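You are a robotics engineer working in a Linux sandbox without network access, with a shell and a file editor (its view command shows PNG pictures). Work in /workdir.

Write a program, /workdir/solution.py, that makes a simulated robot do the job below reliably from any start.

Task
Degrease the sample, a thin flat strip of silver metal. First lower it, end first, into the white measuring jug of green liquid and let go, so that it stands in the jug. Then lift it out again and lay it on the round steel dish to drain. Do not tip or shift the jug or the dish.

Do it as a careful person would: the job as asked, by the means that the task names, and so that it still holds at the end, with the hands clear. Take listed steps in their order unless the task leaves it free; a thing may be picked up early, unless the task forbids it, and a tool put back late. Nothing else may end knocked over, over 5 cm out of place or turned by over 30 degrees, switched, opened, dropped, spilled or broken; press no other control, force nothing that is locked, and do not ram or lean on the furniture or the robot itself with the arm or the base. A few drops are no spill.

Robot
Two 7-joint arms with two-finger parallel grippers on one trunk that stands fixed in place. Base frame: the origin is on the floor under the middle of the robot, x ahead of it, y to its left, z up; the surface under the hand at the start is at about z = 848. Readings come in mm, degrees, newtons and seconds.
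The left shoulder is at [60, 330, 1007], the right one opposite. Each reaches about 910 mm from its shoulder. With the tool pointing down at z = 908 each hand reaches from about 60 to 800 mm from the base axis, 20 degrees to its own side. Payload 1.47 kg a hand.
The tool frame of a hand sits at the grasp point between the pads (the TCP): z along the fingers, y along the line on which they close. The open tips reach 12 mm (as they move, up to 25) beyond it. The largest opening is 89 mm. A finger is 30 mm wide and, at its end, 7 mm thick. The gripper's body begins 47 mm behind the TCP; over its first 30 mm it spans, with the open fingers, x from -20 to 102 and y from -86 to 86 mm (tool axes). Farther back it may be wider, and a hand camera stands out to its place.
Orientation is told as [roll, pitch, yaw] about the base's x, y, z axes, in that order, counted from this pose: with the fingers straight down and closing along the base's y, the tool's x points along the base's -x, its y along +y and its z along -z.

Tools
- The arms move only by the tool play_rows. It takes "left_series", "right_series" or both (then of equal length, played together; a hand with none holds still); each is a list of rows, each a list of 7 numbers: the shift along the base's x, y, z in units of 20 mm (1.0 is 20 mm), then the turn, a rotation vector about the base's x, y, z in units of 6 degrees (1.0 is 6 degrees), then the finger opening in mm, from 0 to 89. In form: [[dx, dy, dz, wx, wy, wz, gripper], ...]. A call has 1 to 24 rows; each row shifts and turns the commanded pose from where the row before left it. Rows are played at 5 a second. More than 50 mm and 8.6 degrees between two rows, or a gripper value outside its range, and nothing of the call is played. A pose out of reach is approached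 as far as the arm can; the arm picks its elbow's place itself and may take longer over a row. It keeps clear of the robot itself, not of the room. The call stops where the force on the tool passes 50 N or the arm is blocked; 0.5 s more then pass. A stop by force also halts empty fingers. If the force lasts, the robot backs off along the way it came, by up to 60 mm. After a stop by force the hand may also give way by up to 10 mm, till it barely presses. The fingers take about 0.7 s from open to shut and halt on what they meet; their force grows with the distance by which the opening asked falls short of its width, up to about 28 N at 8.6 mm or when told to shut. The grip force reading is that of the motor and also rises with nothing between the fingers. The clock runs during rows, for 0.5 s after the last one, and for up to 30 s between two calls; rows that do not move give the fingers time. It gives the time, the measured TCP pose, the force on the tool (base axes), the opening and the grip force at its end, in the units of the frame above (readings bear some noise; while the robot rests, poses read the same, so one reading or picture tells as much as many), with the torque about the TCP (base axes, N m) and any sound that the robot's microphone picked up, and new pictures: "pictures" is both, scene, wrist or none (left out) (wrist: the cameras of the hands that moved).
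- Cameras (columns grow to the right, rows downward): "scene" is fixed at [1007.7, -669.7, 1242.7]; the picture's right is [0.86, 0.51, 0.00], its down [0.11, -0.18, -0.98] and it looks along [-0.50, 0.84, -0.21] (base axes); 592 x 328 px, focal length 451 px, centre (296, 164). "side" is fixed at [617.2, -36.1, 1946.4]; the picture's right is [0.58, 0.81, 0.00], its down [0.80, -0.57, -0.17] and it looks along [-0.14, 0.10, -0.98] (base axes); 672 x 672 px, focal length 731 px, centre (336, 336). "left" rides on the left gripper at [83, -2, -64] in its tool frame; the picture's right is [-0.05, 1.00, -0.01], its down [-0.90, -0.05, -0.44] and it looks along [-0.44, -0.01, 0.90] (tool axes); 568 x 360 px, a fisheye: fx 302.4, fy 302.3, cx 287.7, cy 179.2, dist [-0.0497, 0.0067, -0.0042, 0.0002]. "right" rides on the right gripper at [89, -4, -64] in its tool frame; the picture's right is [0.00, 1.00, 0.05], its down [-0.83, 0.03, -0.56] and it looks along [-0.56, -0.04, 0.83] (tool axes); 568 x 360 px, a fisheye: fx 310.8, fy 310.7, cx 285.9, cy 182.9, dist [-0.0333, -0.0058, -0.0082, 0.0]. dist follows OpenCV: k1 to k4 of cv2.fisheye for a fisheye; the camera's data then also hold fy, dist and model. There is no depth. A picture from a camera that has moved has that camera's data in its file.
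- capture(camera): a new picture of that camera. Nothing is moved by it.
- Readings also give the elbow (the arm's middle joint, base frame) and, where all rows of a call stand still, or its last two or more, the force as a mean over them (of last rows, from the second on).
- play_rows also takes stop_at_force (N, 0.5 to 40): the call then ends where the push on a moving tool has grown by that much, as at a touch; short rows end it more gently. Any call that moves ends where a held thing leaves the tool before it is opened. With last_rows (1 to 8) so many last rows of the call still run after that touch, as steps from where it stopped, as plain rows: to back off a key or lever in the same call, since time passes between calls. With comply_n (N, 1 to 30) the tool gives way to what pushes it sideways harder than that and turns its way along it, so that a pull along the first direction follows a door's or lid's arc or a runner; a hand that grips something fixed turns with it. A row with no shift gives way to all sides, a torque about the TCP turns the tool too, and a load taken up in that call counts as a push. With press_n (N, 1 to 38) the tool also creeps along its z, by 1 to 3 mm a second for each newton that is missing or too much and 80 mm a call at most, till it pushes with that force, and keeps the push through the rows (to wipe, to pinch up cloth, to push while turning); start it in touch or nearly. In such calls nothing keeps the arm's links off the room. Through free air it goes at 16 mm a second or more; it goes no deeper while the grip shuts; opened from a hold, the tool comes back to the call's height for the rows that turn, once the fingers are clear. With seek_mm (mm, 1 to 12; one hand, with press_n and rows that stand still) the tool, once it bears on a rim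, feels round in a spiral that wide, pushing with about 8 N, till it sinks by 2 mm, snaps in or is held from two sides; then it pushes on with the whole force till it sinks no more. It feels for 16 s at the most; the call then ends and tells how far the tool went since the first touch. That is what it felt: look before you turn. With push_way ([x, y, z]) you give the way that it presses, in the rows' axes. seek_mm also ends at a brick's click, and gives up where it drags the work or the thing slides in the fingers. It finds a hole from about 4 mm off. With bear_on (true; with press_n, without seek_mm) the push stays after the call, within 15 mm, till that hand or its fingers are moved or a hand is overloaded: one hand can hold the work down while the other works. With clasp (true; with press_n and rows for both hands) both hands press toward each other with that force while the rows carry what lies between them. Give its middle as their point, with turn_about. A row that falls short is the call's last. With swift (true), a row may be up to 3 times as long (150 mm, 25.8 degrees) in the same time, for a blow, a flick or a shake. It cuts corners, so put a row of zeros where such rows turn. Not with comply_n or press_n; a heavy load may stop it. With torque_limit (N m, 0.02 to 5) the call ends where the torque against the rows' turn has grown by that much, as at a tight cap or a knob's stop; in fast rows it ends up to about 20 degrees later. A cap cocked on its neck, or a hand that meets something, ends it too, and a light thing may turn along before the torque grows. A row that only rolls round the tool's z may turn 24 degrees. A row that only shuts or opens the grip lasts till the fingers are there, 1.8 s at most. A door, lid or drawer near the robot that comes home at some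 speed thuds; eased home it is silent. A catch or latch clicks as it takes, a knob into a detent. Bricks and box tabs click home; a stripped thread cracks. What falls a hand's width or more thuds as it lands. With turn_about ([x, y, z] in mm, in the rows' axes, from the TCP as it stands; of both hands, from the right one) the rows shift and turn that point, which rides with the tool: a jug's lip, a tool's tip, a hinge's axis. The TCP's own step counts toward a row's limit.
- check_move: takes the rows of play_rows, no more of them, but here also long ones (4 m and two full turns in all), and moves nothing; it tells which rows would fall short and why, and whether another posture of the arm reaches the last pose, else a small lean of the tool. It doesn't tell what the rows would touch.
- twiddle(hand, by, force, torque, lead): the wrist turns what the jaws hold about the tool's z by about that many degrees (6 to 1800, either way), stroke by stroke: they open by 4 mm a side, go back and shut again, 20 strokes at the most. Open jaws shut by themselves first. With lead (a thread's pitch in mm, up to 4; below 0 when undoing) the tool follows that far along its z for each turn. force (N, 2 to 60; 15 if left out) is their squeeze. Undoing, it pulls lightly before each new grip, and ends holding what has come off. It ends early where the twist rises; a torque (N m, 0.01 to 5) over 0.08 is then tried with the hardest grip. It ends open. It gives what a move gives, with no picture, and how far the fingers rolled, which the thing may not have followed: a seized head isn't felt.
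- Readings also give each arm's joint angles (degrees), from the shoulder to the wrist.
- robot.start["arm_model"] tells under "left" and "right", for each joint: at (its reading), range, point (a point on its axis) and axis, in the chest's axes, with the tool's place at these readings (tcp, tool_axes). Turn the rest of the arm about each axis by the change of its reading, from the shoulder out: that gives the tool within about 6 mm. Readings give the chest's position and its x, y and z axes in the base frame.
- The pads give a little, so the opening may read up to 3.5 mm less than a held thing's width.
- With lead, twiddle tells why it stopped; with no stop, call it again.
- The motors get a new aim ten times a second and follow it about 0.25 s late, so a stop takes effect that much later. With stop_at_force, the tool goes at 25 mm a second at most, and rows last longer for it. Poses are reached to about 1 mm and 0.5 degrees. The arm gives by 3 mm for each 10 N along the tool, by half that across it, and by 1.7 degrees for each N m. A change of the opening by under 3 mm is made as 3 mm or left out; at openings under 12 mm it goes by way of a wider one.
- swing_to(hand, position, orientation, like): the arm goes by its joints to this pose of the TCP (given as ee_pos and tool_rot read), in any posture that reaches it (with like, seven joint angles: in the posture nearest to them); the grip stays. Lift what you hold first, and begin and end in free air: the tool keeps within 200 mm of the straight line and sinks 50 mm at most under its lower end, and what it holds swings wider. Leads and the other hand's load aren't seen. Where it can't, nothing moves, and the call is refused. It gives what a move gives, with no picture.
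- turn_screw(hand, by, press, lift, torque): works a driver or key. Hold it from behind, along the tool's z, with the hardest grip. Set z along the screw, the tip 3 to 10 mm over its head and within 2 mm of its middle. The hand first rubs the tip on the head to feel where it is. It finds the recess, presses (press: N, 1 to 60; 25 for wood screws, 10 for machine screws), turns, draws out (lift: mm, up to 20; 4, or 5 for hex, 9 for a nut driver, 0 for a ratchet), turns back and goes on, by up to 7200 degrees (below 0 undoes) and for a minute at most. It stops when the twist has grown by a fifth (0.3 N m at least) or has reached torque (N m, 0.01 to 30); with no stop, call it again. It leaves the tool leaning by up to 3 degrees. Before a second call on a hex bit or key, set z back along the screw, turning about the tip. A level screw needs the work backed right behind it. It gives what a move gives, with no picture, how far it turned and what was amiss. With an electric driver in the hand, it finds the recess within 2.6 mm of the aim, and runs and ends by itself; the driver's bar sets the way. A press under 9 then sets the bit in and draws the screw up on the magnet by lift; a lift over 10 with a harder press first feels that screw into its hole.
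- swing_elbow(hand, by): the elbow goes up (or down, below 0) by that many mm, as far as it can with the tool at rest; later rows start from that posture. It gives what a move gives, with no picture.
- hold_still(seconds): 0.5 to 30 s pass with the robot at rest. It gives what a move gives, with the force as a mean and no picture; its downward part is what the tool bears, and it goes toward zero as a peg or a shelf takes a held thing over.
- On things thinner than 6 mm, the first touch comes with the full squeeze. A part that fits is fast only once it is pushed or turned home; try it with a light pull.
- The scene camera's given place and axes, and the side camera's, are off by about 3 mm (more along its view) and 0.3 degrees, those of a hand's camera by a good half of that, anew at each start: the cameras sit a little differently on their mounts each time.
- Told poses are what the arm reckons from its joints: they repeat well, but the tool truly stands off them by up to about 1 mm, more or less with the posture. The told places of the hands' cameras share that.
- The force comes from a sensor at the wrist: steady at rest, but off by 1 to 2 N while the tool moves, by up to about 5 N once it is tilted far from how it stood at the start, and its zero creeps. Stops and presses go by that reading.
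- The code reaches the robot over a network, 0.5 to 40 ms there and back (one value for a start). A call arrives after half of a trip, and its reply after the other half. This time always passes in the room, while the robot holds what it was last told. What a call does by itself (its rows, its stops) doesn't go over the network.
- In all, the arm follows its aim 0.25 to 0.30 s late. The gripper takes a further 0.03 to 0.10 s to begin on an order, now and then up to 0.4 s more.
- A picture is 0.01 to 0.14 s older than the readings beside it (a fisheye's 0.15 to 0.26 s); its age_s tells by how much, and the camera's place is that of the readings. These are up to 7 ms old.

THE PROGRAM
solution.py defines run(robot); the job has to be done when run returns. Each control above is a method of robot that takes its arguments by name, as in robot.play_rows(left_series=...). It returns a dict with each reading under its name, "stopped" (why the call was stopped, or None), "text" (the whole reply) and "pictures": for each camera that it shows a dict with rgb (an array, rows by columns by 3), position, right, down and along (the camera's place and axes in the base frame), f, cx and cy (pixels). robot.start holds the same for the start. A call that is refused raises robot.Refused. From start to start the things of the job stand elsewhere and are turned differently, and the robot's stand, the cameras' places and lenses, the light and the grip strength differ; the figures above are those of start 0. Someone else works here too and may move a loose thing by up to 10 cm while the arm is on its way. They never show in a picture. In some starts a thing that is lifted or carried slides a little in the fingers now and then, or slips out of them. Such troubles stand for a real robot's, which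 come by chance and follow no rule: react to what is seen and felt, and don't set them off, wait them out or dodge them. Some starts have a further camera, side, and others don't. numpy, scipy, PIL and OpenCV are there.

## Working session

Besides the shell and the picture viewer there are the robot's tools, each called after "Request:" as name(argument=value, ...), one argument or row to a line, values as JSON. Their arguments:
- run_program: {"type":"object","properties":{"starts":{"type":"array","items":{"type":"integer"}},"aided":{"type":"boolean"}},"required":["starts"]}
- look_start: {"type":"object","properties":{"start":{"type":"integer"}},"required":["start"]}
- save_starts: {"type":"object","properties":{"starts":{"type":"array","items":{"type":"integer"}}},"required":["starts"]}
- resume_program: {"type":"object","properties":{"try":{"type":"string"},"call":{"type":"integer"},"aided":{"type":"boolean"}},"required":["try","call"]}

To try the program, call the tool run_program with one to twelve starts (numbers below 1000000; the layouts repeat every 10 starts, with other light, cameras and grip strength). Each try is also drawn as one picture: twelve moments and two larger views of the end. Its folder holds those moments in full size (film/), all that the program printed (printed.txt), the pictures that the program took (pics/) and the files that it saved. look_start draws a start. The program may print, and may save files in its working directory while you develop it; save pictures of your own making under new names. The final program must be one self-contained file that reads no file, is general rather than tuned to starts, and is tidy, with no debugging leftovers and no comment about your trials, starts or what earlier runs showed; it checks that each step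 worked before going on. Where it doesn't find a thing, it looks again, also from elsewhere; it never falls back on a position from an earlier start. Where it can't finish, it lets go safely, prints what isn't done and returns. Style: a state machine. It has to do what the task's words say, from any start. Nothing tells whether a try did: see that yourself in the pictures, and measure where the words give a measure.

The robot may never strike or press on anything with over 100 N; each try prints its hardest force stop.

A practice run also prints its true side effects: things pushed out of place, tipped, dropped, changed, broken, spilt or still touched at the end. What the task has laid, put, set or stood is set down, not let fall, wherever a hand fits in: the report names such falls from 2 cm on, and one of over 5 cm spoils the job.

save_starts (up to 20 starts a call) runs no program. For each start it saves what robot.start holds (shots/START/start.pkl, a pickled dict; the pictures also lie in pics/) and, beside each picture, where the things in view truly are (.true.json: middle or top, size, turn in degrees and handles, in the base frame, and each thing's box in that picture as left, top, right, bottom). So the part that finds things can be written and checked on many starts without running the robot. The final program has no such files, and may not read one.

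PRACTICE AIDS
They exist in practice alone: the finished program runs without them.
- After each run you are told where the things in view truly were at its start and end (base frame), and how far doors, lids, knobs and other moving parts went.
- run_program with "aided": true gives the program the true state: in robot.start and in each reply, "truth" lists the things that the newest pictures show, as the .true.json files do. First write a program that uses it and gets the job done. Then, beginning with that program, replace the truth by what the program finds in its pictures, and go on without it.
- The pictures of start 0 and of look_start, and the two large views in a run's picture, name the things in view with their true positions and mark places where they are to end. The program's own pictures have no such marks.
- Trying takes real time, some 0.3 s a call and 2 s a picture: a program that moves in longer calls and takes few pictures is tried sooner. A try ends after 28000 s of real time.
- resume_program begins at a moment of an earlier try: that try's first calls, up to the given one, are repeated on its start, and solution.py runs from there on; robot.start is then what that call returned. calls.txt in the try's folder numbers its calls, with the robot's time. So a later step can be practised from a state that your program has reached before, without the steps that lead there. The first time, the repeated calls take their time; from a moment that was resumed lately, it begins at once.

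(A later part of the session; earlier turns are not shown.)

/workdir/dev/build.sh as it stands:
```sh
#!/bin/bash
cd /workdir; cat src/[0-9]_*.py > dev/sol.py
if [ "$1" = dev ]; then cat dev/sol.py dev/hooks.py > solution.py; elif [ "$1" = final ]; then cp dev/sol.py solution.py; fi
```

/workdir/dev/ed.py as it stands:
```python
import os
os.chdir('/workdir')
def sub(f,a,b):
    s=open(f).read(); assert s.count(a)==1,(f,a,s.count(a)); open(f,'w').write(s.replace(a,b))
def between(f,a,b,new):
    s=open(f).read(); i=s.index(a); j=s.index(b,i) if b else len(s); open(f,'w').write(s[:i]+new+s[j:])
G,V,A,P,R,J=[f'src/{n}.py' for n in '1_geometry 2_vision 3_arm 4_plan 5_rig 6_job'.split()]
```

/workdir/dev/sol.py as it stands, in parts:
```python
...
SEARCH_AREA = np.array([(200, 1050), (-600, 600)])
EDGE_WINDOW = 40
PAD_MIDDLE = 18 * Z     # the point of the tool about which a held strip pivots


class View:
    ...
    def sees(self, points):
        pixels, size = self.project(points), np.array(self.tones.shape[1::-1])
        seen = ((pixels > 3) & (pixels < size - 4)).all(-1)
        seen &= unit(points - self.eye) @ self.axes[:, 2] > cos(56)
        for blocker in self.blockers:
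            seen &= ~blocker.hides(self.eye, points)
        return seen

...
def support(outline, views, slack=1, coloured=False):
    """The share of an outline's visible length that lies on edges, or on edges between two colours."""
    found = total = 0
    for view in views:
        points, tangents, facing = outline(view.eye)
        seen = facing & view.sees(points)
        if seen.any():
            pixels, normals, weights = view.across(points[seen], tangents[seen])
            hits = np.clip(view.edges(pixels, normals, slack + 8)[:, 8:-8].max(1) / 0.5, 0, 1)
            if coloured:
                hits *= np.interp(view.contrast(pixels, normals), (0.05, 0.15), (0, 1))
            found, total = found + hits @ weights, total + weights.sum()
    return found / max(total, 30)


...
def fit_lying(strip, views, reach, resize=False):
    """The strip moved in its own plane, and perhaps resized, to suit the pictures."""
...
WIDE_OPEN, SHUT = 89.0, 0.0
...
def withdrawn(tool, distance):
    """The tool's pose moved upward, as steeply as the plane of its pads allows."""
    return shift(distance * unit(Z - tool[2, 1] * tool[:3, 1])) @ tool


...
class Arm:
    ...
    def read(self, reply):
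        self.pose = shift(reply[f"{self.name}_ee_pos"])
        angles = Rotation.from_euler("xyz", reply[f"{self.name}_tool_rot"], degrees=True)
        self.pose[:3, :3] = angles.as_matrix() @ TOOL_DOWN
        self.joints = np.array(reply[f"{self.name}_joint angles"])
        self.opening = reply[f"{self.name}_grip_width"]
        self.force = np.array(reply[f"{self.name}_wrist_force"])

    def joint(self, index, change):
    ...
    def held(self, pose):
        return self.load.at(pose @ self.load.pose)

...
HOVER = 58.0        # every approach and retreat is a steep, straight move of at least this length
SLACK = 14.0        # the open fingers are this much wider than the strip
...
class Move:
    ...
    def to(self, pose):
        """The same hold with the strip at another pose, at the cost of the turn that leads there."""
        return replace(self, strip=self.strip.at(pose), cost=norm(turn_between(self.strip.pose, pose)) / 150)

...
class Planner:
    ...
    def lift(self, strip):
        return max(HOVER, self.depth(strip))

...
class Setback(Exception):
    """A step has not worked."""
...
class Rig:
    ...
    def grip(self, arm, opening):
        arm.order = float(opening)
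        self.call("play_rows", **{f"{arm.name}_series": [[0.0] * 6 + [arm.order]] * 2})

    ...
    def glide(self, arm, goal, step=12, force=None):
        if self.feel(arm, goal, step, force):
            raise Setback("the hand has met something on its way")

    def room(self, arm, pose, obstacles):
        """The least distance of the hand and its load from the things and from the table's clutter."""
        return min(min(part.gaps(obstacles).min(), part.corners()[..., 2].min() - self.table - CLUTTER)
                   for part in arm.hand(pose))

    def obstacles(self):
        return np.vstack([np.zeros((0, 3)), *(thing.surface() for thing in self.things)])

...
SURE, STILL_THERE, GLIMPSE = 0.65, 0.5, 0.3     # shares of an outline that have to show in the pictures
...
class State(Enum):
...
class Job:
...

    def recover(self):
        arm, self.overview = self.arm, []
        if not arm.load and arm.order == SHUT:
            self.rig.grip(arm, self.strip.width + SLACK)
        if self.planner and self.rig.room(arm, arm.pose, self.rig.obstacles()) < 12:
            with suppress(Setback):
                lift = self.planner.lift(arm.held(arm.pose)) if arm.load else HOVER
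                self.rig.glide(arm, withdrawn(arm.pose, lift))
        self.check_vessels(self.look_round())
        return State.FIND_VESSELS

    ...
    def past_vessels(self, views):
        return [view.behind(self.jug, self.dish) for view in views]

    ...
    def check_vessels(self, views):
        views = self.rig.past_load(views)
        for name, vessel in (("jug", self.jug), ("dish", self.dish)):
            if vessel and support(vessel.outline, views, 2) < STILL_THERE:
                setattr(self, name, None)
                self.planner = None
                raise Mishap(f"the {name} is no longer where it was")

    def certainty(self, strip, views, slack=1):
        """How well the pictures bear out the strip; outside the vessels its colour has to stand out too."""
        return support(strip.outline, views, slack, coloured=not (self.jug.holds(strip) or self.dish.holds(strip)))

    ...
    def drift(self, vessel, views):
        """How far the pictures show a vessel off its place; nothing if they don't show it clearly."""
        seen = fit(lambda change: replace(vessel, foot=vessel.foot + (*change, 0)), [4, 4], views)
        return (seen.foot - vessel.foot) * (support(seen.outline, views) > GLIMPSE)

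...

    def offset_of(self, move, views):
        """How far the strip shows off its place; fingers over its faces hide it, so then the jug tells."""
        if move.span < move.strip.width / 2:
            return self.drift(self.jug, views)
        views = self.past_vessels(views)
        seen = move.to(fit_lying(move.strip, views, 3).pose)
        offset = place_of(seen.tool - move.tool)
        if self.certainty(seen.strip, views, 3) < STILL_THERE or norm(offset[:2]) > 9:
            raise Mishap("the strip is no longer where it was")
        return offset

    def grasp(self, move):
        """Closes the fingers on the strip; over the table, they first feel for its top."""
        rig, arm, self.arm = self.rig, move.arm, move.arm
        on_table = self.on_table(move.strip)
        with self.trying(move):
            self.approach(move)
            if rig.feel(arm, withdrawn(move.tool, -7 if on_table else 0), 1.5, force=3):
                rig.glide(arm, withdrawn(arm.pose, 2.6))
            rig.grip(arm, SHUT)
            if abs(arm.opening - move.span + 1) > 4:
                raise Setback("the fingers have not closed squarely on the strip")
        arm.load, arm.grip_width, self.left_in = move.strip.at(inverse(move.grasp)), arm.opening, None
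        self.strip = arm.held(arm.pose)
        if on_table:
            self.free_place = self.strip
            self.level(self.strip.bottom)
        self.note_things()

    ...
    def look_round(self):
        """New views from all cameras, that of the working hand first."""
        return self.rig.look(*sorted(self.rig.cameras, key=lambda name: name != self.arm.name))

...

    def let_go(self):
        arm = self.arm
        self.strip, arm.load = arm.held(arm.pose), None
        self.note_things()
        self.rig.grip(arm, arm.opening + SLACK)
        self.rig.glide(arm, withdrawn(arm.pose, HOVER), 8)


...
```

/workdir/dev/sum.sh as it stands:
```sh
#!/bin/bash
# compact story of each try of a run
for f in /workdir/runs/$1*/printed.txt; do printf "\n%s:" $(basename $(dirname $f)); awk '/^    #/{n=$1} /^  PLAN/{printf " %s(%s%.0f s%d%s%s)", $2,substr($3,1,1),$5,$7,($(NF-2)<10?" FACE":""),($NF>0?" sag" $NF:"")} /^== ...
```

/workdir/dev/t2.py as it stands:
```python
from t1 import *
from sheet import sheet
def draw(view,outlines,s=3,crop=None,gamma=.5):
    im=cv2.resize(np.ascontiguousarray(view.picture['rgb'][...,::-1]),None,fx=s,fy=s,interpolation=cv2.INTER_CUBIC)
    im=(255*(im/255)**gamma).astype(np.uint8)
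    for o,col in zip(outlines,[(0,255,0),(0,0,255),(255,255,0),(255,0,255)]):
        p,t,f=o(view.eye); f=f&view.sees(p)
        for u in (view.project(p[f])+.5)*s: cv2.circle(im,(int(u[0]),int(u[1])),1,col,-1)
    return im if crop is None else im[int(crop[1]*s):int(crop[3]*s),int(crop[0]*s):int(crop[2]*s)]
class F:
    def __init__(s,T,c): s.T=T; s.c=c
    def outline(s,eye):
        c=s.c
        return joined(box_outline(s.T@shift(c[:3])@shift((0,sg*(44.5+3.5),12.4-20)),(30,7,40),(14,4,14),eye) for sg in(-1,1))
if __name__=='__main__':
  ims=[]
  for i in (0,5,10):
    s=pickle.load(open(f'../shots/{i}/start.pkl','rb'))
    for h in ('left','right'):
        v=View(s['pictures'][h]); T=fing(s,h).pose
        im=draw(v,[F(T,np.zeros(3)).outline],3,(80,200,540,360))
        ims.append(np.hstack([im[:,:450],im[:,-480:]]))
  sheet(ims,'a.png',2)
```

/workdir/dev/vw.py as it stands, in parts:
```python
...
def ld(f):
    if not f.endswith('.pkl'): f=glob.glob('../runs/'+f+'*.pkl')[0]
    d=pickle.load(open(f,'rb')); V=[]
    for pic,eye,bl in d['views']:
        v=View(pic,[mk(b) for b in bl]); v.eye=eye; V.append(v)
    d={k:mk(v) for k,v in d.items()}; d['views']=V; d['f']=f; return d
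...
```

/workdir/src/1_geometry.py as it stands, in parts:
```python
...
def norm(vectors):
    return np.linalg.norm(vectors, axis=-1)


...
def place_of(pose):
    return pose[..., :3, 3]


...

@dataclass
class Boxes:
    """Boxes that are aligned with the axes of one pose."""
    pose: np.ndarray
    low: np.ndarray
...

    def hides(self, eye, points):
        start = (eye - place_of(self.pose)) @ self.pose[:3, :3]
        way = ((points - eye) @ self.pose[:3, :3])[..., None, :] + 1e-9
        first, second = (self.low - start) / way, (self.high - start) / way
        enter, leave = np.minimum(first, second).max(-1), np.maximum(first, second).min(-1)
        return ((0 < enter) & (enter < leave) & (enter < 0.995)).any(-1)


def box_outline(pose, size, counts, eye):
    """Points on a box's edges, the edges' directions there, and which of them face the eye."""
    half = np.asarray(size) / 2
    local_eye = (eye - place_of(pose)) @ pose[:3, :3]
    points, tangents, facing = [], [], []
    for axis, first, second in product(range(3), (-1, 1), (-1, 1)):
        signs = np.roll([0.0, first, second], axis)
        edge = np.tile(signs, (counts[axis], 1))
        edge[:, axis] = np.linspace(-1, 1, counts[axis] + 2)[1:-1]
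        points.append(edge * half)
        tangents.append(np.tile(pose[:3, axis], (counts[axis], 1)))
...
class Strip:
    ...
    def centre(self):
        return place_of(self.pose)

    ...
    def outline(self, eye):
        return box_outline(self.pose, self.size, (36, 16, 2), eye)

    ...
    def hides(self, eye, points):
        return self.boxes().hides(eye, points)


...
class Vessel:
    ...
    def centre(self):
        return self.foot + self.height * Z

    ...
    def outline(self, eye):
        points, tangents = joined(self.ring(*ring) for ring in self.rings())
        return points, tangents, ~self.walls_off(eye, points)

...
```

View /workdir/dev/a.png

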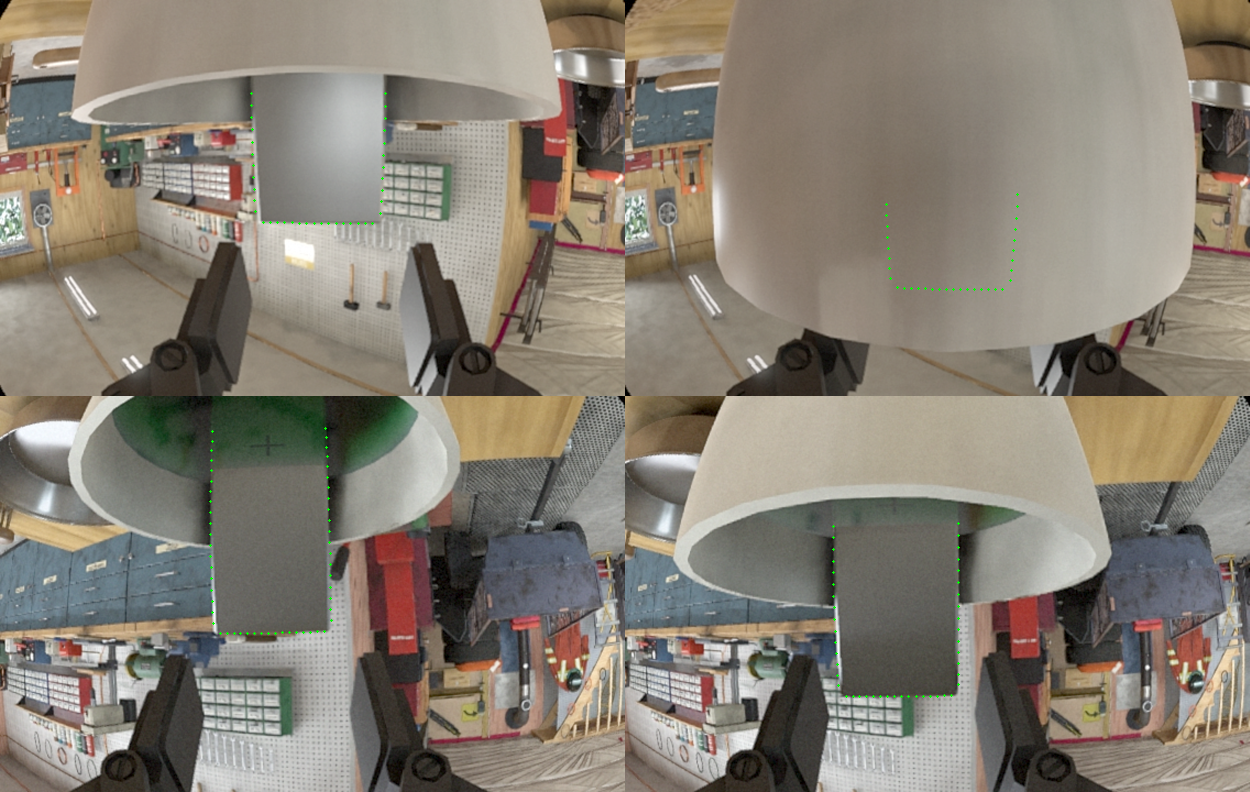

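```bash
cd /workdir/dev && grep -h "SEE offset_of" ../runs/01[678]*/printed.txt | awk '{print $5}' | sort -n | awk '{a[int($1*10)]++} END{for(i=0;i<=10;i++) printf "%d:%d ", i, a[i]; print ""}'; python - <<'E'
from ed import *
between(G,'    def hides(self, eye, points):\n        """Whether each point is behind the wall','\n\n@dataclass\nclass Dish','''    def hides(self, eye, points):
        """Whether each point is behind the wall, or in line with the rim, whose edges would pass for its own."""
        crossing = eye + (points - eye) * (self.centre[2] - eye[2]) / (points - eye + 1e-9)[..., 2:]
        on_rim = abs(norm(crossing - self.centre) - self.mouth - self.wall / 2) < self.wall
        from_below = (eye[2] < self.centre[2]) & (norm(crossing - self.centre) < self.radius)
        return on_rim | from_below | self.walls_off(eye, points)

    def walls_off(self, eye, points):
        """Whether each point is below the rim and the line of sight to it crosses the wall."""
        local, way = points - self.foot, eye - points
        to_rim = np.clip((self.height - local[..., 2]) / np.maximum(way[..., 2], 1e-3), 0, 1)
        steps = to_rim[..., None] * np.linspace(0.1, 1, 8)
        line = local[..., None, :] + steps[..., None] * way[..., None, :]
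        bore = np.interp(line[..., 2], (self.floor, self.height), (self.floor_radius, self.mouth))
        inside = norm(line[..., :2]) < bore + self.wall / 2
        on_floor = norm(local[..., :2]) < self.floor_radius + 1
        return (inside.any(-1) | on_floor) & ~inside.all(-1) & (local[..., 2] < self.height - 2)
''')
between(J,'    def offset_of(self, move, views):','    def grasp(self, move):','''    def offset_of(self, move, views):
        """How far the strip shows off its place, if it is in sight; with fingers over its faces, the jug tells."""
        if move.span < move.strip.width / 2:
            return self.drift(self.jug, views)
        views = self.past_vessels(views)
        points, _, facing = move.strip.outline(views[0].eye)
        if np.sum(facing & views[0].sees(points)) < LEAST_POINTS:
            return np.zeros(3)
        seen = move.to(fit_lying(move.strip, views, 3).pose)
        offset = place_of(seen.tool - move.tool)
        if self.certainty(seen.strip, views, 3) < STILL_THERE or norm(offset[:2]) > 9:
            raise Setback("the strip is no longer where it was")
        return offset

''')
sub(V,'EDGE_WINDOW = 40\n','EDGE_WINDOW = 40\nLEAST_POINTS = 30       # an outline tells little if fewer of its points are in sight\n')
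sub(V,'max(total, 30)','max(total, LEAST_POINTS)')
between(J,'    def recover(self):','        with suppress(Setback):\n            if arm.load and self.planner:','''    def recover(self):
        self.overview = []
        self.back_off()
        self.check_vessels(self.look_round())
        return State.FIND_VESSELS

    def finish(self):
        rig, arm = self.rig, self.arm
        self.back_off()
''')
sub(J,'''    def let_go(self):''','''    def back_off(self):
        """Opens fingers that have shut on nothing, and raises a hand that is close to a thing."""
        rig, arm = self.rig, self.arm
        with suppress(Setback):
            if not arm.load and arm.order == SHUT:
                rig.grip(arm, self.move.span + SLACK)
            if self.planner and rig.room(arm, arm.pose, rig.obstacles()) < 12:
                rig.glide(arm, withdrawn(arm.pose, self.planner.lift(arm.held(arm.pose)) if arm.load else HOVER))

    def let_go(self):''')
E
cd .. && bash dev/build.sh dev && cat dev/vw.py && cat > dev/t12.py <<'E'
import sys,glob,pickle,numpy as np
sys.argv=sys.argv[:1]
src=open('vw.py').read().split('\n')
exec('\n'.join(src[:[i for i,l in enumerate(src) if l.startswith("if __name__") or 'sys.argv' in l][0]]))
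for f in sorted(glob.glob('../runs/01[78]*/v*offset_of.pkl')):
    d=ld(f); s=d['thing']; v=d['views'][0]
    if s.tilt<45: continue
    p,_,fa=s.outline(v.eye)
    print(f[8:24], int((fa&v.sees(p)).sum()), round(support(s.outline,[v],3),2), round(v.eye[2]-d['jug'].centre[2]), end=' | ')
E
```

```text
0:4 1:18 2:2 3:1 4:0 5:0 6:0 7:21 8:49 9:71 10:18 
from t2 import *
import sol, glob
np.set_printoptions(precision=1,suppress=True,linewidth=170)
def mk(x):
    if isinstance(x,tuple) and len(x)==2 and isinstance(x[0],str): return getattr(sol,x[0])(**x[1])
    return x
def ld(f):
    if not f.endswith('.pkl'): f=glob.glob('../runs/'+f+'*.pkl')[0]
    d=pickle.load(open(f,'rb')); V=[]
    for pic,eye,bl in d['views']:
        v=View(pic,[mk(b) for b in bl]); v.eye=eye; V.append(v)
    d={k:mk(v) for k,v in d.items()}; d['views']=V; d['f']=f; return d
if __name__=='__main__':
    ims=[]
    for a in sys.argv[3:]:
        f,*ix=a.split(':'); d=ld(f)
        for k,v in enumerate(d['views']):
            if not ix or str(k) in ix[0]: ims.append(draw(v,[d['thing'].outline],float(sys.argv[2]),gamma=.7))
    sheet(ims,'a.png',int(sys.argv[1]))
```

```bash
cd /workdir/dev && OMP_NUM_THREADS=1 python t12.py | sed 's/_start/ /g' | fold -w 200
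```

```text
017 200/v19 51 1.0 35 | 017 200/v20 45 0.98 12 | 017 201/v29 47 0.98 21 | 017 201/v30 32 0.81 1 | 017 202/v15 59 0.99 170 | 017 202/v16 70 0.97 147 | 017 203/v15 53 0.97 165 | 017 203/v16 56 0.94 143 
| 017 204/v19 52 0.93 54 | 017 204/v20 52 0.95 31 | 017 205/v15 51 0.88 24 | 017 205/v16 32 0.96 1 | 017 205/v61 48 0.83 167 | 017 205/v62 46 0.71 144 | 017 206/v24 52 0.99 62 | 017 206/v25 52 0.95 39
 | 017 207/v19 63 0.96 159 | 017 207/v20 68 0.98 134 | 017 208/v15 67 0.99 155 | 017 208/v16 68 0.92 132 | 017 209/v28 59 0.98 164 | 017 209/v29 65 0.93 142 | 018 205/v20 50 0.98 27 | 018 205/v21 34 0
.82 5 | 018 211/v10 38 0.95 4 | 018 211/v10 0 0.0 -19 | 018 211/v10 38 0.97 5 | 018 211/v10 0 0.0 -20 | 018 211/v11 39 0.89 6 | 018 211/v11 1 0.0 -16 | 018 211/v24 38 0.95 5 | 018 211/v25 0 0.0 -19 | 
018 211/v30 38 0.96 5 | 018 211/v31 0 0.0 -21 | 018 211/v36 40 0.9 7 | 018 211/v37 0 0.0 -18 | 018 211/v42 36 0.81 4 | 018 211/v43 0 0.0 -21 | 018 211/v48 38 0.97 5 | 018 211/v49 0 0.0 -20 | 018 211/v
54 36 0.89 3 | 018 211/v55 0 0.0 -19 | 018 211/v60 40 1.0 6 | 018 211/v61 1 0.0 -17 | 018 211/v66 36 0.89 4 | 018 211/v67 0 0.0 -21 | 018 211/v72 38 0.89 4 | 018 211/v73 0 0.0 -20 | 018 211/v78 40 0.8
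6 6 | 018 211/v79 0 0.0 -16 | 018 211/v84 36 0.92 4 | 018 211/v85 0 0.0 -19 | 018 211/v90 38 0.96 4 | 018 211/v91 0 0.0 -20 | 018 211/v96 38 0.9 4 | 018 211/v97 0 0.0 -19 | 018 214/v20 54 0.99 54 | 01
8 214/v21 54 1.0 31 | 018 215/v19 54 1.0 46 | 018 215/v20 52 0.98 22 | 018 216/v15 54 0.93 48 | 018 216/v16 52 0.99 24 | 018 224/v15 54 0.96 61 | 018 224/v16 54 0.96 38 | 018 225/v15 52 0.99 38 | 018 
225/v16 45 0.97 14 | 018 226/v15 53 0.99 25 | 018 226/v16 34 0.97 3 | 018 234/v23 52 0.87 172 | 018 234/v24 53 0.9 149 | 018 234/v27 48 0.7 5 | 018 234/v28 45 0.76 -18 | 018 235/v15 54 0.98 38 | 018 2
35/v16 46 1.0 15 | 018 235/v21 48 0.99 165 | 018 235/v22 48 0.99 142 | 018 235/v25 53 0.97 33 | 018 235/v26 42 0.94 11 | 
```

```bash
cd /workdir && sed -n 82,88p runs/018_start235/calls.txt | cut -c1-200; cat > dev/exp.py <<'E'
import numpy as np
from scipy.spatial.transform import Rotation
ORDER, RIGHT, STEP = %s
def run(robot):
    H = 'right' if robot.start['right_ee_pos'][0] > robot.start['left_ee_pos'][0] else 'left'
    def play(rows, **k):
        r = robot.play_rows(**{H + '_series': [[float(x) for x in row] for row in rows]}, **k)
        T = {t['name'].split()[-1]: t for t in r.get('truth', [])}
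        print(round(r['time'], 1), r[H + '_ee_pos'], r[H + '_grip_width'], r[H + '_finger_force'], [(k, T[k]['centre'], T[k]['yaw'], T[k]['tilt']) for k in ('bar', 'jug') if k in T], (r['stopped'] or '')[:30])
        return r
    play([[0] * 6 + [ORDER]] * 2)
    r = play([[0, 0, 2.4 / 20, 0, 0, 0, ORDER]] * 5)
    n = int(125 / STEP)
    while n > 0 and not r['stopped']:
        r = play([[0, 0, STEP / 20, 0, 0, 0, ORDER]] * min(n, 24)); n -= 24
    play([[0] * 6 + [ORDER]] * 5)
E
python -c "open('solution.py','w').write(open('dev/exp.py').read() % '(0, 0, 10)')"
```

```text
82 144.7 s hold_still
83 144.7 s capture
84 146.8 s play_rows
85 148.5 s play_rows
86 150.0 s play_rows
87 151.9 s play_rows
88 153.3 s play_rows
```

Request:
resume_program(
  try="018_start235",
  call=84,
  aided=true,
)

```text
start 235: the program ran to its end; ended at 153 s after 4 calls; force stops 0; side effects: none; picture: runs/019_start235/film.png
truly, at the start (base frame, mm): marked flat bar middle [601.0, -205.0, 851.0], turned -53.0 degrees; measuring jug middle [729.0, 66.0, 903.0], turned 48.0 degrees; steel parts dish middle [852.0, -44.0, 869.0], turned 177.0 degrees
truly, at the end (base frame, mm): marked flat bar middle [701.0, 52.0, 914.0], turned -165.0 degrees; measuring jug middle [724.0, 67.0, 903.0], turned 47.0 degrees; steel parts dish middle [852.0, -44.0, 869.0], turned 177.0 degrees; wire brush middle [921.0, -277.0, 868.0], turned 58.0 degrees
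148.4 [742.7, 60.6, 989.0] 39.9 28.1 [('bar', [743.0, 61.0, 921.0], 17.0, 76), ('jug', [730.0, 66.0, 903.0], 48.0, 0)] 
150.0 [742.8, 60.7, 1001.4] 39.9 28.0 [('bar', [744.0, 61.0, 933.0], 17.0, 76), ('jug', [730.0, 66.0, 903.0], 48.0, 0)] 
151.6 [742.5, 61.1, 1063.2] 0.0 18.9 [('bar', [700.0, 52.0, 915.0], -164.0, 119), ('jug', [724.0, 67.0, 903.0], 47.0, 0)] stopped in row 7 (right hand):
153.2 [742.5, 60.8, 1063.4] 0.0 22.4 [('bar', [701.0, 52.0, 914.0], -165.0, 120), ('jug', [724.0, 67.0, 903.0], 47.0, 0)]
```

```bash
cd /workdir && sed -i "s/        print(round(r\['time'\], 1)/        if r['stopped'] or rows[0][2] == 0: print(round(r['time'], 1)/" dev/exp.py && python -c "open('solution.py','w').write(open('dev/exp.py').read() % '(37, 0, 10)')"
```

```text
(no output)
```

Request:
resume_program(
  try="018_start235",
  call=84,
  aided=true,
)

```text
start 235: the program ran to its end; ended at 155 s after 4 calls; force stops 0; side effects: flat bar is still touched; picture: runs/020_start235/film.png
truly, at the start (base frame, mm): marked flat bar middle [601.0, -205.0, 851.0], turned -53.0 degrees; measuring jug middle [729.0, 66.0, 903.0], turned 48.0 degrees; steel parts dish middle [852.0, -44.0, 869.0], turned 177.0 degrees
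truly, at the end (base frame, mm): marked flat bar middle [744.0, 61.0, 1053.0], turned 17.0 degrees; measuring jug middle [730.0, 66.0, 903.0], turned 48.0 degrees; steel parts dish middle [852.0, -44.0, 869.0], turned 177.0 degrees; wire brush middle [921.0, -277.0, 868.0], turned 58.0 degrees
148.7 [742.5, 60.5, 988.9] 39.9 16.8 [('bar', [743.0, 61.0, 921.0], 17.0, 76), ('jug', [730.0, 66.0, 903.0], 48.0, 0)] 
154.8 [743.0, 60.4, 1121.2] 39.9 16.4 [('bar', [744.0, 61.0, 1053.0], 17.0, 76), ('jug', [730.0, 66.0, 903.0], 48.0, 0)]
```

```bash
cd /workdir && python -c "open('solution.py','w').write(open('dev/exp.py').read() % '(36.5, 0, 7)')"
```

```text
(no output)
```

Request:
resume_program(
  try="018_start235",
  call=85,
  aided=true,
)

```text
start 235: the program ran to its end; ended at 157 s after 4 calls; force stops 0; side effects: flat bar is still touched; picture: runs/021_start235/film.png
truly, at the start (base frame, mm): marked flat bar middle [601.0, -205.0, 851.0], turned -53.0 degrees; measuring jug middle [729.0, 66.0, 903.0], turned 48.0 degrees; steel parts dish middle [852.0, -44.0, 869.0], turned 177.0 degrees
truly, at the end (base frame, mm): marked flat bar middle [744.0, 61.0, 1043.0], turned 17.0 degrees; measuring jug middle [730.0, 67.0, 903.0], turned 48.0 degrees; steel parts dish middle [852.0, -44.0, 869.0], turned 177.0 degrees; wire brush middle [921.0, -277.0, 868.0], turned 58.0 degrees
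149.4 [742.6, 60.7, 989.0] 39.9 17.0 [('bar', [743.0, 61.0, 921.0], 18.0, 76), ('jug', [730.0, 66.0, 903.0], 48.0, 0)] 
157.1 [742.6, 60.6, 1120.2] 39.9 16.5 [('bar', [744.0, 61.0, 1043.0], 17.0, 76), ('jug', [730.0, 67.0, 903.0], 48.0, 0)]
```

```bash
cd /workdir && bash dev/build.sh dev && python -c "import solution"
```

```text
(no output)
```

Request:
run_program(
  starts=[211,240,241,242,243,244,245,246,247,248,249,251],
  aided=true,
)

```text
start 211: the program ran to its end; ended at 192 s after 114 calls; force stops 0; side effects: none; picture: runs/022_start211/film.png
truly, at the start (base frame, mm): marked flat bar middle [389.0, -45.0, 854.0], turned 72.0 degrees; measuring jug middle [614.0, -153.0, 906.0], turned 3.0 degrees; steel parts dish middle [748.0, 98.0, 872.0], turned -62.0 degrees
truly, at the end (base frame, mm): marked flat bar middle [738.0, 103.0, 884.0], turned -30.0 degrees; measuring jug middle [614.0, -153.0, 906.0], turned 3.0 degrees; steel parts dish middle [748.0, 98.0, 872.0], turned -62.0 degrees

start 240: the program ran to its end; ended at 210 s after 124 calls; force stops 0; side effects: none; picture: runs/022_start240/film.png
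truly, at the start (base frame, mm): marked flat bar middle [425.0, -7.0, 851.0], turned -1.0 degrees; measuring jug middle [638.0, -18.0, 903.0], turned 27.0 degrees; steel parts dish middle [794.0, 87.0, 869.0], turned 111.0 degrees; sanding block middle [570.0, -299.0, 863.0], turned -78.0 degrees
truly, at the end (base frame, mm): marked flat bar middle [783.0, 88.0, 880.0], turned -15.0 degrees; measuring jug middle [638.0, -17.0, 903.0], turned 26.0 degrees; steel parts dish middle [794.0, 87.0, 869.0], turned 111.0 degrees; sanding block middle [570.0, -299.0, 863.0], turned -78.0 degrees

start 241: the program ran to its end; ended at 202 s after 121 calls; force stops 0; side effects: none; picture: runs/022_start241/film.png
truly, at the start (base frame, mm): marked flat bar middle [389.0, -45.0, 854.0], turned 72.0 degrees; measuring jug middle [614.0, -153.0, 906.0], turned 3.0 degrees; steel parts dish middle [748.0, 98.0, 872.0], turned -62.0 degrees; sanding block middle [596.0, -283.0, 866.0], turned -94.0 degrees
truly, at the end (base frame, mm): marked flat bar middle [732.0, 94.0, 884.0], turned 15.0 degrees; measuring jug middle [614.0, -154.0, 906.0], turned 3.0 degrees; steel parts dish middle [748.0, 98.0, 872.0], turned -62.0 degrees

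start 242: the program ran to its end; ended at 228 s after 138 calls; force stops 0; side effects: none; picture: runs/022_start242/film.png
truly, at the start (base frame, mm): marked flat bar middle [357.0, -94.0, 855.0], turned 26.0 degrees; measuring jug middle [721.0, 56.0, 908.0], turned -26.0 degrees; steel parts dish middle [575.0, 172.0, 873.0], turned -21.0 degrees; sanding block middle [562.0, -245.0, 867.0], turned 0.0 degrees
truly, at the end (base frame, mm): marked flat bar middle [587.0, 168.0, 885.0], turned -15.0 degrees; measuring jug middle [721.0, 56.0, 908.0], turned -26.0 degrees; steel parts dish middle [575.0, 172.0, 873.0], turned -21.0 degrees; sanding block middle [562.0, -245.0, 867.0], turned 0.0 degrees

start 243: the program ran to its end; ended at 175 s after 118 calls; force stops 0; side effects: none; picture: runs/022_start243/film.png
truly, at the start (base frame, mm): marked flat bar middle [443.0, -157.0, 857.0], turned -42.0 degrees; measuring jug middle [799.0, -232.0, 909.0], turned -35.0 degrees; steel parts dish middle [626.0, -108.0, 875.0], turned -77.0 degrees
truly, at the end (base frame, mm): marked flat bar middle [637.0, -106.0, 886.0], turned -165.0 degrees; measuring jug middle [799.0, -232.0, 909.0], turned -35.0 degrees; steel parts dish middle [626.0, -108.0, 875.0], turned -77.0 degrees

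start 244: the program ran to its end; ended at 270 s after 156 calls; force stops 0; side effects: none; picture: runs/022_start244/film.png
truly, at the start (base frame, mm): marked flat bar middle [536.0, -274.0, 853.0], turned 52.0 degrees; measuring jug middle [842.0, -142.0, 905.0], turned 35.0 degrees; steel parts dish middle [833.0, 115.0, 871.0], turned -155.0 degrees
truly, at the end (base frame, mm): marked flat bar middle [847.0, 120.0, 883.0], turned -150.0 degrees; measuring jug middle [843.0, -141.0, 905.0], turned 36.0 degrees; steel parts dish middle [833.0, 115.0, 871.0], turned -155.0 degrees

start 245: the program ran to its end; ended at 318 s after 183 calls; force stops 0; side effects: none; picture: runs/022_start245/film.png
truly, at the start (base frame, mm): marked flat bar middle [601.0, -205.0, 851.0], turned -53.0 degrees; measuring jug middle [729.0, 66.0, 903.0], turned 48.0 degrees; steel parts dish middle [852.0, -44.0, 869.0], turned 177.0 degrees
truly, at the end (base frame, mm): marked flat bar middle [870.0, -33.0, 882.0], turned -150.0 degrees; measuring jug middle [730.0, 66.0, 903.0], turned 48.0 degrees; steel parts dish middle [852.0, -44.0, 869.0], turned 177.0 degrees

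start 246: the program ran to its end; ended at 221 s after 136 calls; force stops 0; side effects: none; picture: runs/022_start246/film.png
truly, at the start (base frame, mm): marked flat bar middle [422.0, -134.0, 852.0], turned -147.0 degrees; measuring jug middle [645.0, -226.0, 904.0], turned -51.0 degrees; steel parts dish middle [853.0, -7.0, 870.0], turned -33.0 degrees
truly, at the end (base frame, mm): marked flat bar middle [829.0, -10.0, 883.0], turned -178.0 degrees; measuring jug middle [645.0, -226.0, 904.0], turned -51.0 degrees; steel parts dish middle [853.0, -7.0, 870.0], turned -33.0 degrees

start 247: the program ran to its end; ended at 276 s after 167 calls; force stops 0; side effects: none; picture: runs/022_start247/film.png
truly, at the start (base frame, mm): marked flat bar middle [482.0, -85.0, 849.0], turned 175.0 degrees; measuring jug middle [650.0, -162.0, 901.0], turned -125.0 degrees; steel parts dish middle [740.0, 180.0, 867.0], turned -174.0 degrees; sanding block middle [553.0, -254.0, 861.0], turned -92.0 degrees
truly, at the end (base frame, mm): marked flat bar middle [763.0, 172.0, 880.0], turned -16.0 degrees; measuring jug middle [651.0, -162.0, 901.0], turned -125.0 degrees; steel parts dish middle [740.0, 180.0, 867.0], turned -174.0 degrees; sanding block middle [553.0, -254.0, 861.0], turned -92.0 degrees

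start 248: the program ran to its end; ended at 189 s after 123 calls; force stops 0; side effects: none; picture: runs/022_start248/film.png
truly, at the start (base frame, mm): marked flat bar middle [732.0, 144.0, 861.0], turned -151.0 degrees; measuring jug middle [788.0, -86.0, 914.0], turned 143.0 degrees; steel parts dish middle [606.0, 11.0, 879.0], turned -49.0 degrees; wire brush middle [581.0, 180.0, 879.0], turned -161.0 degrees
truly, at the end (base frame, mm): marked flat bar middle [619.0, 10.0, 891.0], turned 0.0 degrees; measuring jug middle [788.0, -86.0, 914.0], turned 143.0 degrees; steel parts dish middle [606.0, 11.0, 879.0], turned -49.0 degrees; lift table pump handle middle [279.0, -407.0, 795.0], turned to 0.0 degrees (shut 0.0, open 40.0)
truly, parts that move: lift table pump handle turns from 0 (shut) to 40 (open) degrees: 0 at the start, 0 to 0 on the way, 0 at the end

start 249: the program ran to its end; ended at 215 s after 130 calls; force stops 0; side effects: none; picture: runs/022_start249/film.png
truly, at the start (base frame, mm): marked flat bar middle [509.0, -116.0, 849.0], turned -145.0 degrees; measuring jug middle [614.0, 33.0, 901.0], turned -24.0 degrees; steel parts dish middle [736.0, 262.0, 867.0], turned 0.0 degrees
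truly, at the end (base frame, mm): marked flat bar middle [727.0, 277.0, 879.0], turned -60.0 degrees; measuring jug middle [614.0, 33.0, 901.0], turned -24.0 degrees; steel parts dish middle [736.0, 262.0, 867.0], turned 0.0 degrees

start 251: the program ran to its end; ended at 223 s after 134 calls; force stops 0; side effects: none; picture: runs/022_start251/film.png
truly, at the start (base frame, mm): marked flat bar middle [389.0, -45.0, 854.0], turned 72.0 degrees; measuring jug middle [614.0, -153.0, 906.0], turned 3.0 degrees; steel parts dish middle [748.0, 98.0, 872.0], turned -62.0 degrees
truly, at the end (base frame, mm): marked flat bar middle [732.0, 97.0, 884.0], turned 0.0 degrees; measuring jug middle [614.0, -153.0, 906.0], turned 3.0 degrees; steel parts dish middle [748.0, 98.0, 872.0], turned -62.0 degrees
```

```bash
cd /workdir && bash dev/sum.sh 022 600; cat > dev/margins.sh <<'E'
#!/bin/bash
# lowest accepted scores per check
for k in find_vessel check_vessels offset_of measure_hold; do printf "%s: " $k; for f in /workdir/runs/$1*/printed.txt; do grep -h "SEE $k " $f | awk -v n=$(basename $(dirname $f) | sed 's/_start/_/') '{print $5"("n"/"$3")"}'; done | sort -n | head -${2:-8} | tr '\n' ' '; echo; done
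E
bash dev/margins.sh "0[12][278]" 10; python -m pyflakes dev/sol.py 2>&1 | head; awk 'length>118{print FILENAME": "FNR": "length}' src/*.py; python - <<'E'
import ast,re
s=open('/workdir/dev/sol.py').read(); t=ast.parse(s)
names=set()
for n in ast.walk(t):
    if isinstance(n,(ast.FunctionDef,ast.ClassDef)): names.add(n.name)
    if isinstance(n,ast.Attribute) and isinstance(n.ctx,ast.Store): names.add('.'+n.attr)
    if isinstance(n,ast.Name) and isinstance(n.ctx,ast.Store): names.add(n.id)
    if isinstance(n,ast.alias): names.add(n.asname or n.name)
print([n for n in names if len(re.findall((r'\.' if n[0]=='.' else r'\b')+n.strip('.')+r'\b',s))<2])
E
```

```text
022_start211: take(l7 s0) dip(l7 s2) take(l4 s15) lay(l3 s14) #114 Done: ; 114 calls 192.2 s cpu 65;

022_start240: take(r8 s0) dip(r9 s-1) take(l6 s25) lay(l4 s24) #124 Done: ; 124 calls 209.8 s cpu 73;

022_start241: take(l6 s0) dip(l6 s2) take(l4 s15) lay(l3 s16) #121 Done: ; 121 calls 202.2 s cpu 70;

022_start242: take(l6 s0) #40 TAKE: slipped; take(l7 s0) dip(l6 s2) take(l4 s0) lay(l1 s0) #138 Done: ; 138 calls 228.2 s cpu 72;

022_start243: take(r4 s0) dip(r9 s-4) take(r4 s0) lay(r2 s-2) #118 Done: ; 118 calls 175 s cpu 52;

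022_start244: take(r18 s0) #30 TAKE: GONE; take(r18 s0) dip(r19 s-1) take(r16 s35) restand(l999 s-180) #96 TAKE: slipped; take(r16 s35) restand(l999 s-180) lay(r8 s37) #156 Done: ; 156 calls 270.2 s cpu 98;

022_start245: take(r11 s0) #46 TAKE: slipped; take(r11 s0) dip(r11 s2) take(r7 s25) dip(r8 s27) take(r9 s25) lay(r6 s30) #183 Done: ; 183 calls 318.4 s cpu 107;

022_start246: take(l12 s0) dip(l12 s1) take(r10 s30) lay(r5 s32) #92 LAY: slid; lay(r13 s87 sag40) #136 Done: ; 136 calls 220.8 s cpu 75;

022_start247: take(l6 s0) dip(l6 s1) take(l6 s0) dip(l5 s5) take(l6 s0) lay(l5 s-7 sag10) #167 Done: ; 167 calls 275.7 s cpu 86;

022_start248: take(l9 s0) dip(l10 s0) take(r4 s0) lay(r2 s1) #123 Done: ; 123 calls 188.7 s cpu 43;

022_start249: take(r7 s0) dip(r6 s2) take(l4 s15) lay(l2 s16) #130 Done: ; 130 calls 214.8 s cpu 73;

022_start251: take(l6 s0) #33 TAKE: GONE; take(l6 s0) dip(l6 s3) take(l4 s15) lay(l3 s17) #134 Done: ; 134 calls 222.7 s cpu 79;
find_vessel: 0.74(022_243/v02) 0.74(022_244/v02) 0.75(012_164/v02) 0.75(018_224/v02) 0.76(012_160/v02) 0.76(018_214/v01) 0.76(018_235/v19) 0.77(012_168/v02) 0.77(017_202/v02) 0.77(017_207/v02) 
check_vessels: 0.44(018_235/v17) 0.53(017_205/v51) 0.53(017_205/v64) 0.53(017_205/v67) 0.53(017_205/v69) 0.53(017_205/v72) 0.54(017_205/v102) 0.54(017_205/v109) 0.54(017_205/v112) 0.54(017_205/v114) 
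offset_of: 0.00(017_207/v04) 0.00(022_251/v04) 0.05(018_234/v04) 0.11(018_215/v04) 0.12(018_211/v73) 0.13(018_211/v37) 0.13(018_211/v43) 0.13(018_211/v79) 0.13(018_211/v85) 0.14(018_211/v103) 
measure_hold: 0.61(018_234/v29) 0.62(012_165/v29) 0.64(017_205/v29) 0.64(017_205/v41) 0.64(017_206/v29) 0.65(012_160/v19) 0.68(017_200/v41) 0.68(018_234/v36) 0.69(012_165/v13) 0.69(017_205/v65) 
python3.13: No module named pyflakes
['recover', 'rearrange', 'check_hold', 'find_strip', 'choose_grasp', 'choose_goal', 'survey', '.force', 'find_vessels']
```

```bash
cd /workdir/dev && python - <<'E'
from ed import *
sub(A,'''        self.force = np.array(reply[f"{self.name}_wrist_force"])
''','')
sub(J,'''            if self.planner and rig.room(arm, arm.pose, rig.obstacles()) < 12:
                rig.glide(arm, withdrawn(arm.pose, self.planner.lift(arm.held(arm.pose)) if arm.load else HOVER))
''','''            if rig.room(arm, arm.pose, rig.obstacles()) < 12:
                lift = self.planner.lift(arm.held(arm.pose)) if arm.load and self.planner else HOVER
                rig.glide(arm, withdrawn(arm.pose, lift))
''')
E
cd .. && bash dev/build.sh dev && python -c "import solution"
```

```text
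(no output)
```

Request:
run_program(
  starts=[260,261,262,263,264,265,266,267,268,269,274,275],
  aided=true,
)

```text
start 260: the program ran to its end; ended at 198 s after 120 calls; force stops 0; side effects: none; picture: runs/023_start260/film.png
truly, at the start (base frame, mm): marked flat bar middle [425.0, -7.0, 851.0], turned -1.0 degrees; measuring jug middle [638.0, -18.0, 903.0], turned 27.0 degrees; steel parts dish middle [794.0, 86.0, 869.0], turned 111.0 degrees; sanding block middle [570.0, -299.0, 863.0], turned -78.0 degrees
truly, at the end (base frame, mm): marked flat bar middle [781.0, 90.0, 881.0], turned -15.0 degrees; measuring jug middle [638.0, -18.0, 903.0], turned 27.0 degrees; steel parts dish middle [794.0, 86.0, 869.0], turned 111.0 degrees; sanding block middle [570.0, -299.0, 863.0], turned -78.0 degrees

start 261: the program ran to its end; ended at 317 s after 203 calls; force stops 0; side effects: none; picture: runs/023_start261/film.png
truly, at the start (base frame, mm): marked flat bar middle [389.0, -45.0, 854.0], turned 72.0 degrees; measuring jug middle [614.0, -153.0, 906.0], turned 3.0 degrees; steel parts dish middle [748.0, 98.0, 872.0], turned -62.0 degrees; sanding block middle [596.0, -283.0, 866.0], turned -94.0 degrees
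truly, at the end (base frame, mm): marked flat bar middle [732.0, 93.0, 884.0], turned 0.0 degrees; measuring jug middle [614.0, -153.0, 906.0], turned 3.0 degrees; steel parts dish middle [748.0, 93.0, 872.0], turned -56.0 degrees; sanding block middle [596.0, -283.0, 866.0], turned -94.0 degrees

start 262: the program ran to its end; ended at 179 s after 111 calls; force stops 0; side effects: none; picture: runs/023_start262/film.png
truly, at the start (base frame, mm): marked flat bar middle [357.0, -94.0, 855.0], turned 26.0 degrees; measuring jug middle [721.0, 56.0, 908.0], turned -26.0 degrees; steel parts dish middle [575.0, 172.0, 873.0], turned -21.0 degrees
truly, at the end (base frame, mm): marked flat bar middle [589.0, 176.0, 885.0], turned 15.0 degrees; measuring jug middle [722.0, 57.0, 908.0], turned -25.0 degrees; steel parts dish middle [575.0, 172.0, 873.0], turned -21.0 degrees; sanding block middle [562.0, -245.0, 867.0], turned 0.0 degrees

start 263: the program ran to its end; ended at 248 s after 174 calls; force stops 0; side effects: none; picture: runs/023_start263/film.png
truly, at the start (base frame, mm): marked flat bar middle [443.0, -157.0, 857.0], turned -42.0 degrees; measuring jug middle [799.0, -232.0, 909.0], turned -35.0 degrees; steel parts dish middle [626.0, -108.0, 875.0], turned -77.0 degrees
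truly, at the end (base frame, mm): marked flat bar middle [627.0, -88.0, 887.0], turned 89.0 degrees; measuring jug middle [799.0, -232.0, 909.0], turned -35.0 degrees; steel parts dish middle [626.0, -108.0, 875.0], turned -77.0 degrees

start 264: the program ran to its end; ended at 204 s after 123 calls; force stops 0; side effects: none; picture: runs/023_start264/film.png
truly, at the start (base frame, mm): marked flat bar middle [536.0, -274.0, 853.0], turned 52.0 degrees; measuring jug middle [842.0, -142.0, 905.0], turned 35.0 degrees; steel parts dish middle [833.0, 115.0, 871.0], turned -155.0 degrees
truly, at the end (base frame, mm): marked flat bar middle [852.0, 126.0, 884.0], turned -150.0 degrees; measuring jug middle [843.0, -142.0, 905.0], turned 35.0 degrees; steel parts dish middle [833.0, 115.0, 871.0], turned -155.0 degrees

start 265: the program ran to its end; ended at 232 s after 138 calls; force stops 0; side effects: none; picture: runs/023_start265/film.png
truly, at the start (base frame, mm): marked flat bar middle [601.0, -205.0, 851.0], turned -53.0 degrees; measuring jug middle [729.0, 66.0, 903.0], turned 48.0 degrees; steel parts dish middle [852.0, -44.0, 869.0], turned 177.0 degrees
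truly, at the end (base frame, mm): marked flat bar middle [869.0, -38.0, 881.0], turned -165.0 degrees; measuring jug middle [730.0, 67.0, 903.0], turned 48.0 degrees; steel parts dish middle [852.0, -44.0, 869.0], turned 177.0 degrees

start 266: the program ran to its end; ended at 235 s after 143 calls; force stops 0; side effects: none; picture: runs/023_start266/film.png
truly, at the start (base frame, mm): marked flat bar middle [422.0, -134.0, 852.0], turned -147.0 degrees; measuring jug middle [645.0, -226.0, 904.0], turned -51.0 degrees; steel parts dish middle [853.0, -7.0, 870.0], turned -33.0 degrees
truly, at the end (base frame, mm): marked flat bar middle [840.0, -9.0, 881.0], turned -178.0 degrees; measuring jug middle [645.0, -226.0, 904.0], turned -51.0 degrees; steel parts dish middle [853.0, -7.0, 870.0], turned -33.0 degrees

start 267: the program ran to its end; ended at 226 s after 134 calls; force stops 0; side effects: none; picture: runs/023_start267/film.png
truly, at the start (base frame, mm): marked flat bar middle [482.0, -85.0, 849.0], turned 175.0 degrees; measuring jug middle [650.0, -162.0, 901.0], turned -125.0 degrees; steel parts dish middle [740.0, 180.0, 867.0], turned -174.0 degrees
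truly, at the end (base frame, mm): marked flat bar middle [725.0, 172.0, 879.0], turned 30.0 degrees; measuring jug middle [651.0, -162.0, 901.0], turned -125.0 degrees; steel parts dish middle [740.0, 180.0, 867.0], turned -174.0 degrees; sanding block middle [553.0, -254.0, 861.0], turned -92.0 degrees

start 268: the program ran to its end; ended at 230 s after 151 calls; force stops 0; side effects: none; picture: runs/023_start268/film.png
truly, at the start (base frame, mm): marked flat bar middle [732.0, 144.0, 861.0], turned -151.0 degrees; measuring jug middle [788.0, -86.0, 914.0], turned 143.0 degrees; steel parts dish middle [606.0, 11.0, 879.0], turned -49.0 degrees; wire brush middle [581.0, 180.0, 879.0], turned -161.0 degrees
truly, at the end (base frame, mm): marked flat bar middle [609.0, 1.0, 891.0], turned -75.0 degrees; measuring jug middle [788.0, -86.0, 914.0], turned 143.0 degrees; steel parts dish middle [606.0, 11.0, 879.0], turned -49.0 degrees; lift table pump handle middle [279.0, -407.0, 795.0], turned to 0.0 degrees (shut 0.0, open 40.0)
truly, parts that move: lift table pump handle turns from 0 (shut) to 40 (open) degrees: 0 at the start, 0 to 0 on the way, 0 at the end

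start 269: the program ran to its end; ended at 248 s after 143 calls; force stops 0; side effects: none; picture: runs/023_start269/film.png
truly, at the start (base frame, mm): marked flat bar middle [509.0, -116.0, 849.0], turned -145.0 degrees; measuring jug middle [614.0, 33.0, 901.0], turned -24.0 degrees; steel parts dish middle [736.0, 262.0, 867.0], turned 0.0 degrees
truly, at the end (base frame, mm): marked flat bar middle [723.0, 250.0, 879.0], turned -135.0 degrees; measuring jug middle [613.0, 33.0, 901.0], turned -24.0 degrees; steel parts dish middle [736.0, 262.0, 867.0], turned 0.0 degrees

start 274: the program ran to its end; ended at 225 s after 135 calls; force stops 0; side effects: none; picture: runs/023_start274/film.png
truly, at the start (base frame, mm): marked flat bar middle [536.0, -274.0, 853.0], turned 52.0 degrees; measuring jug middle [842.0, -142.0, 905.0], turned 35.0 degrees; steel parts dish middle [833.0, 115.0, 871.0], turned -155.0 degrees
truly, at the end (base frame, mm): marked flat bar middle [852.0, 127.0, 884.0], turned -150.0 degrees; measuring jug middle [843.0, -142.0, 905.0], turned 35.0 degrees; steel parts dish middle [833.0, 115.0, 871.0], turned -155.0 degrees

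start 275: the program ran to its end; ended at 244 s after 149 calls; force stops 0; side effects: none; picture: runs/023_start275/film.png
truly, at the start (base frame, mm): marked flat bar middle [601.0, -205.0, 851.0], turned -53.0 degrees; measuring jug middle [729.0, 66.0, 903.0], turned 48.0 degrees; steel parts dish middle [852.0, -44.0, 869.0], turned 177.0 degrees
truly, at the end (base frame, mm): marked flat bar middle [829.0, -50.0, 882.0], turned -165.0 degrees; measuring jug middle [729.0, 66.0, 903.0], turned 48.0 degrees; steel parts dish middle [852.0, -44.0, 869.0], turned 177.0 degrees
```

```bash
cd /workdir && bash dev/sum.sh 023 900
```

```text
023_start260: take(r8 s0) dip(r9 s0) take(l5 s25) lay(l4 s25) #119 Done: ; 119 calls 197.6 s cpu 66;

023_start261: take(l8 s0) #31 TAKE: GONE; take(l8 s0) dip(l8 s0) take(l6 s15) lay(l3 s19) #109 LAY: slid; lay(l3 s73) #146 !! moved dish [748, 98, 872] -> [748, 94, 872]; #147 LAY: slipped; take(l3 s25) lay(l0 s28) #203 Done: ; 203 calls 316.8 s cpu 111;

023_start262: take(l6 s0) dip(l6 s0) take(l3 s15) lay(l2 s15) #111 Done: ; 111 calls 179.2 s cpu 57;

023_start263: take(r5 s0) dip(r8 s-2) #46 DIP: slipped; take(r6 s0) #63 TAKE: GONE; take(r6 s0) dip(r6 s-3) take(r3 s15) lay(r2 s15) #174 Done: ; 174 calls 247.9 s cpu 72;

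023_start264: take(r16 s0) dip(r20 s-2) take(r17 s35) restand(l999 s-180) lay(r8 s36) #123 Done: ; 123 calls 204.1 s cpu 71;

023_start265: take(r11 s0) #36 TAKE: GONE; take(r11 s0) dip(r11 s0) take(r8 s25) lay(r5 s25) #138 Done: ; 138 calls 232.2 s cpu 81;

023_start266: take(l13 s0) dip(l12 s0) take(r13 s30) restand(l999 s-180) lay(r5 s32) #98 LAY: the hand has met something on its way; lay(r13 s88 sag40) #143 Done: ; 143 calls 234.8 s cpu 86;

023_start267: take(l7 s0) #32 TAKE: GONE; take(l7 s0) dip(l6 s3) take(l4 s15) lay(l2 s16) #134 Done: ; 134 calls 226.2 s cpu 72;

023_start268: take(l8 s0) #32 TAKE: GONE; take(l9 s0) dip(l9 s1) take(r4 s15) lay(r2 s19) #151 Done: ; 151 calls 229.9 s cpu 58;

023_start269: take(l6 s0) #36 TAKE: GONE; take(l6 s0) dip(l6 s3) take(l5 s15) lay(l1 s15) #143 Done: ; 143 calls 247.9 s cpu 79;

023_start274: take(r16 s0) #30 TAKE: GONE; take(r16 s0) dip(r16 s0) take(r14 s35) restand(l999 s-180) lay(r7 s39) #135 Done: ; 135 calls 224.7 s cpu 77;

023_start275: take(r10 s0) dip(r11 s0) take(r9 s25) lay(r5 s24) #96 LAY: slid; lay(r7 s73 sag20) #149 Done: ; 149 calls 243.9 s cpu 94;
```

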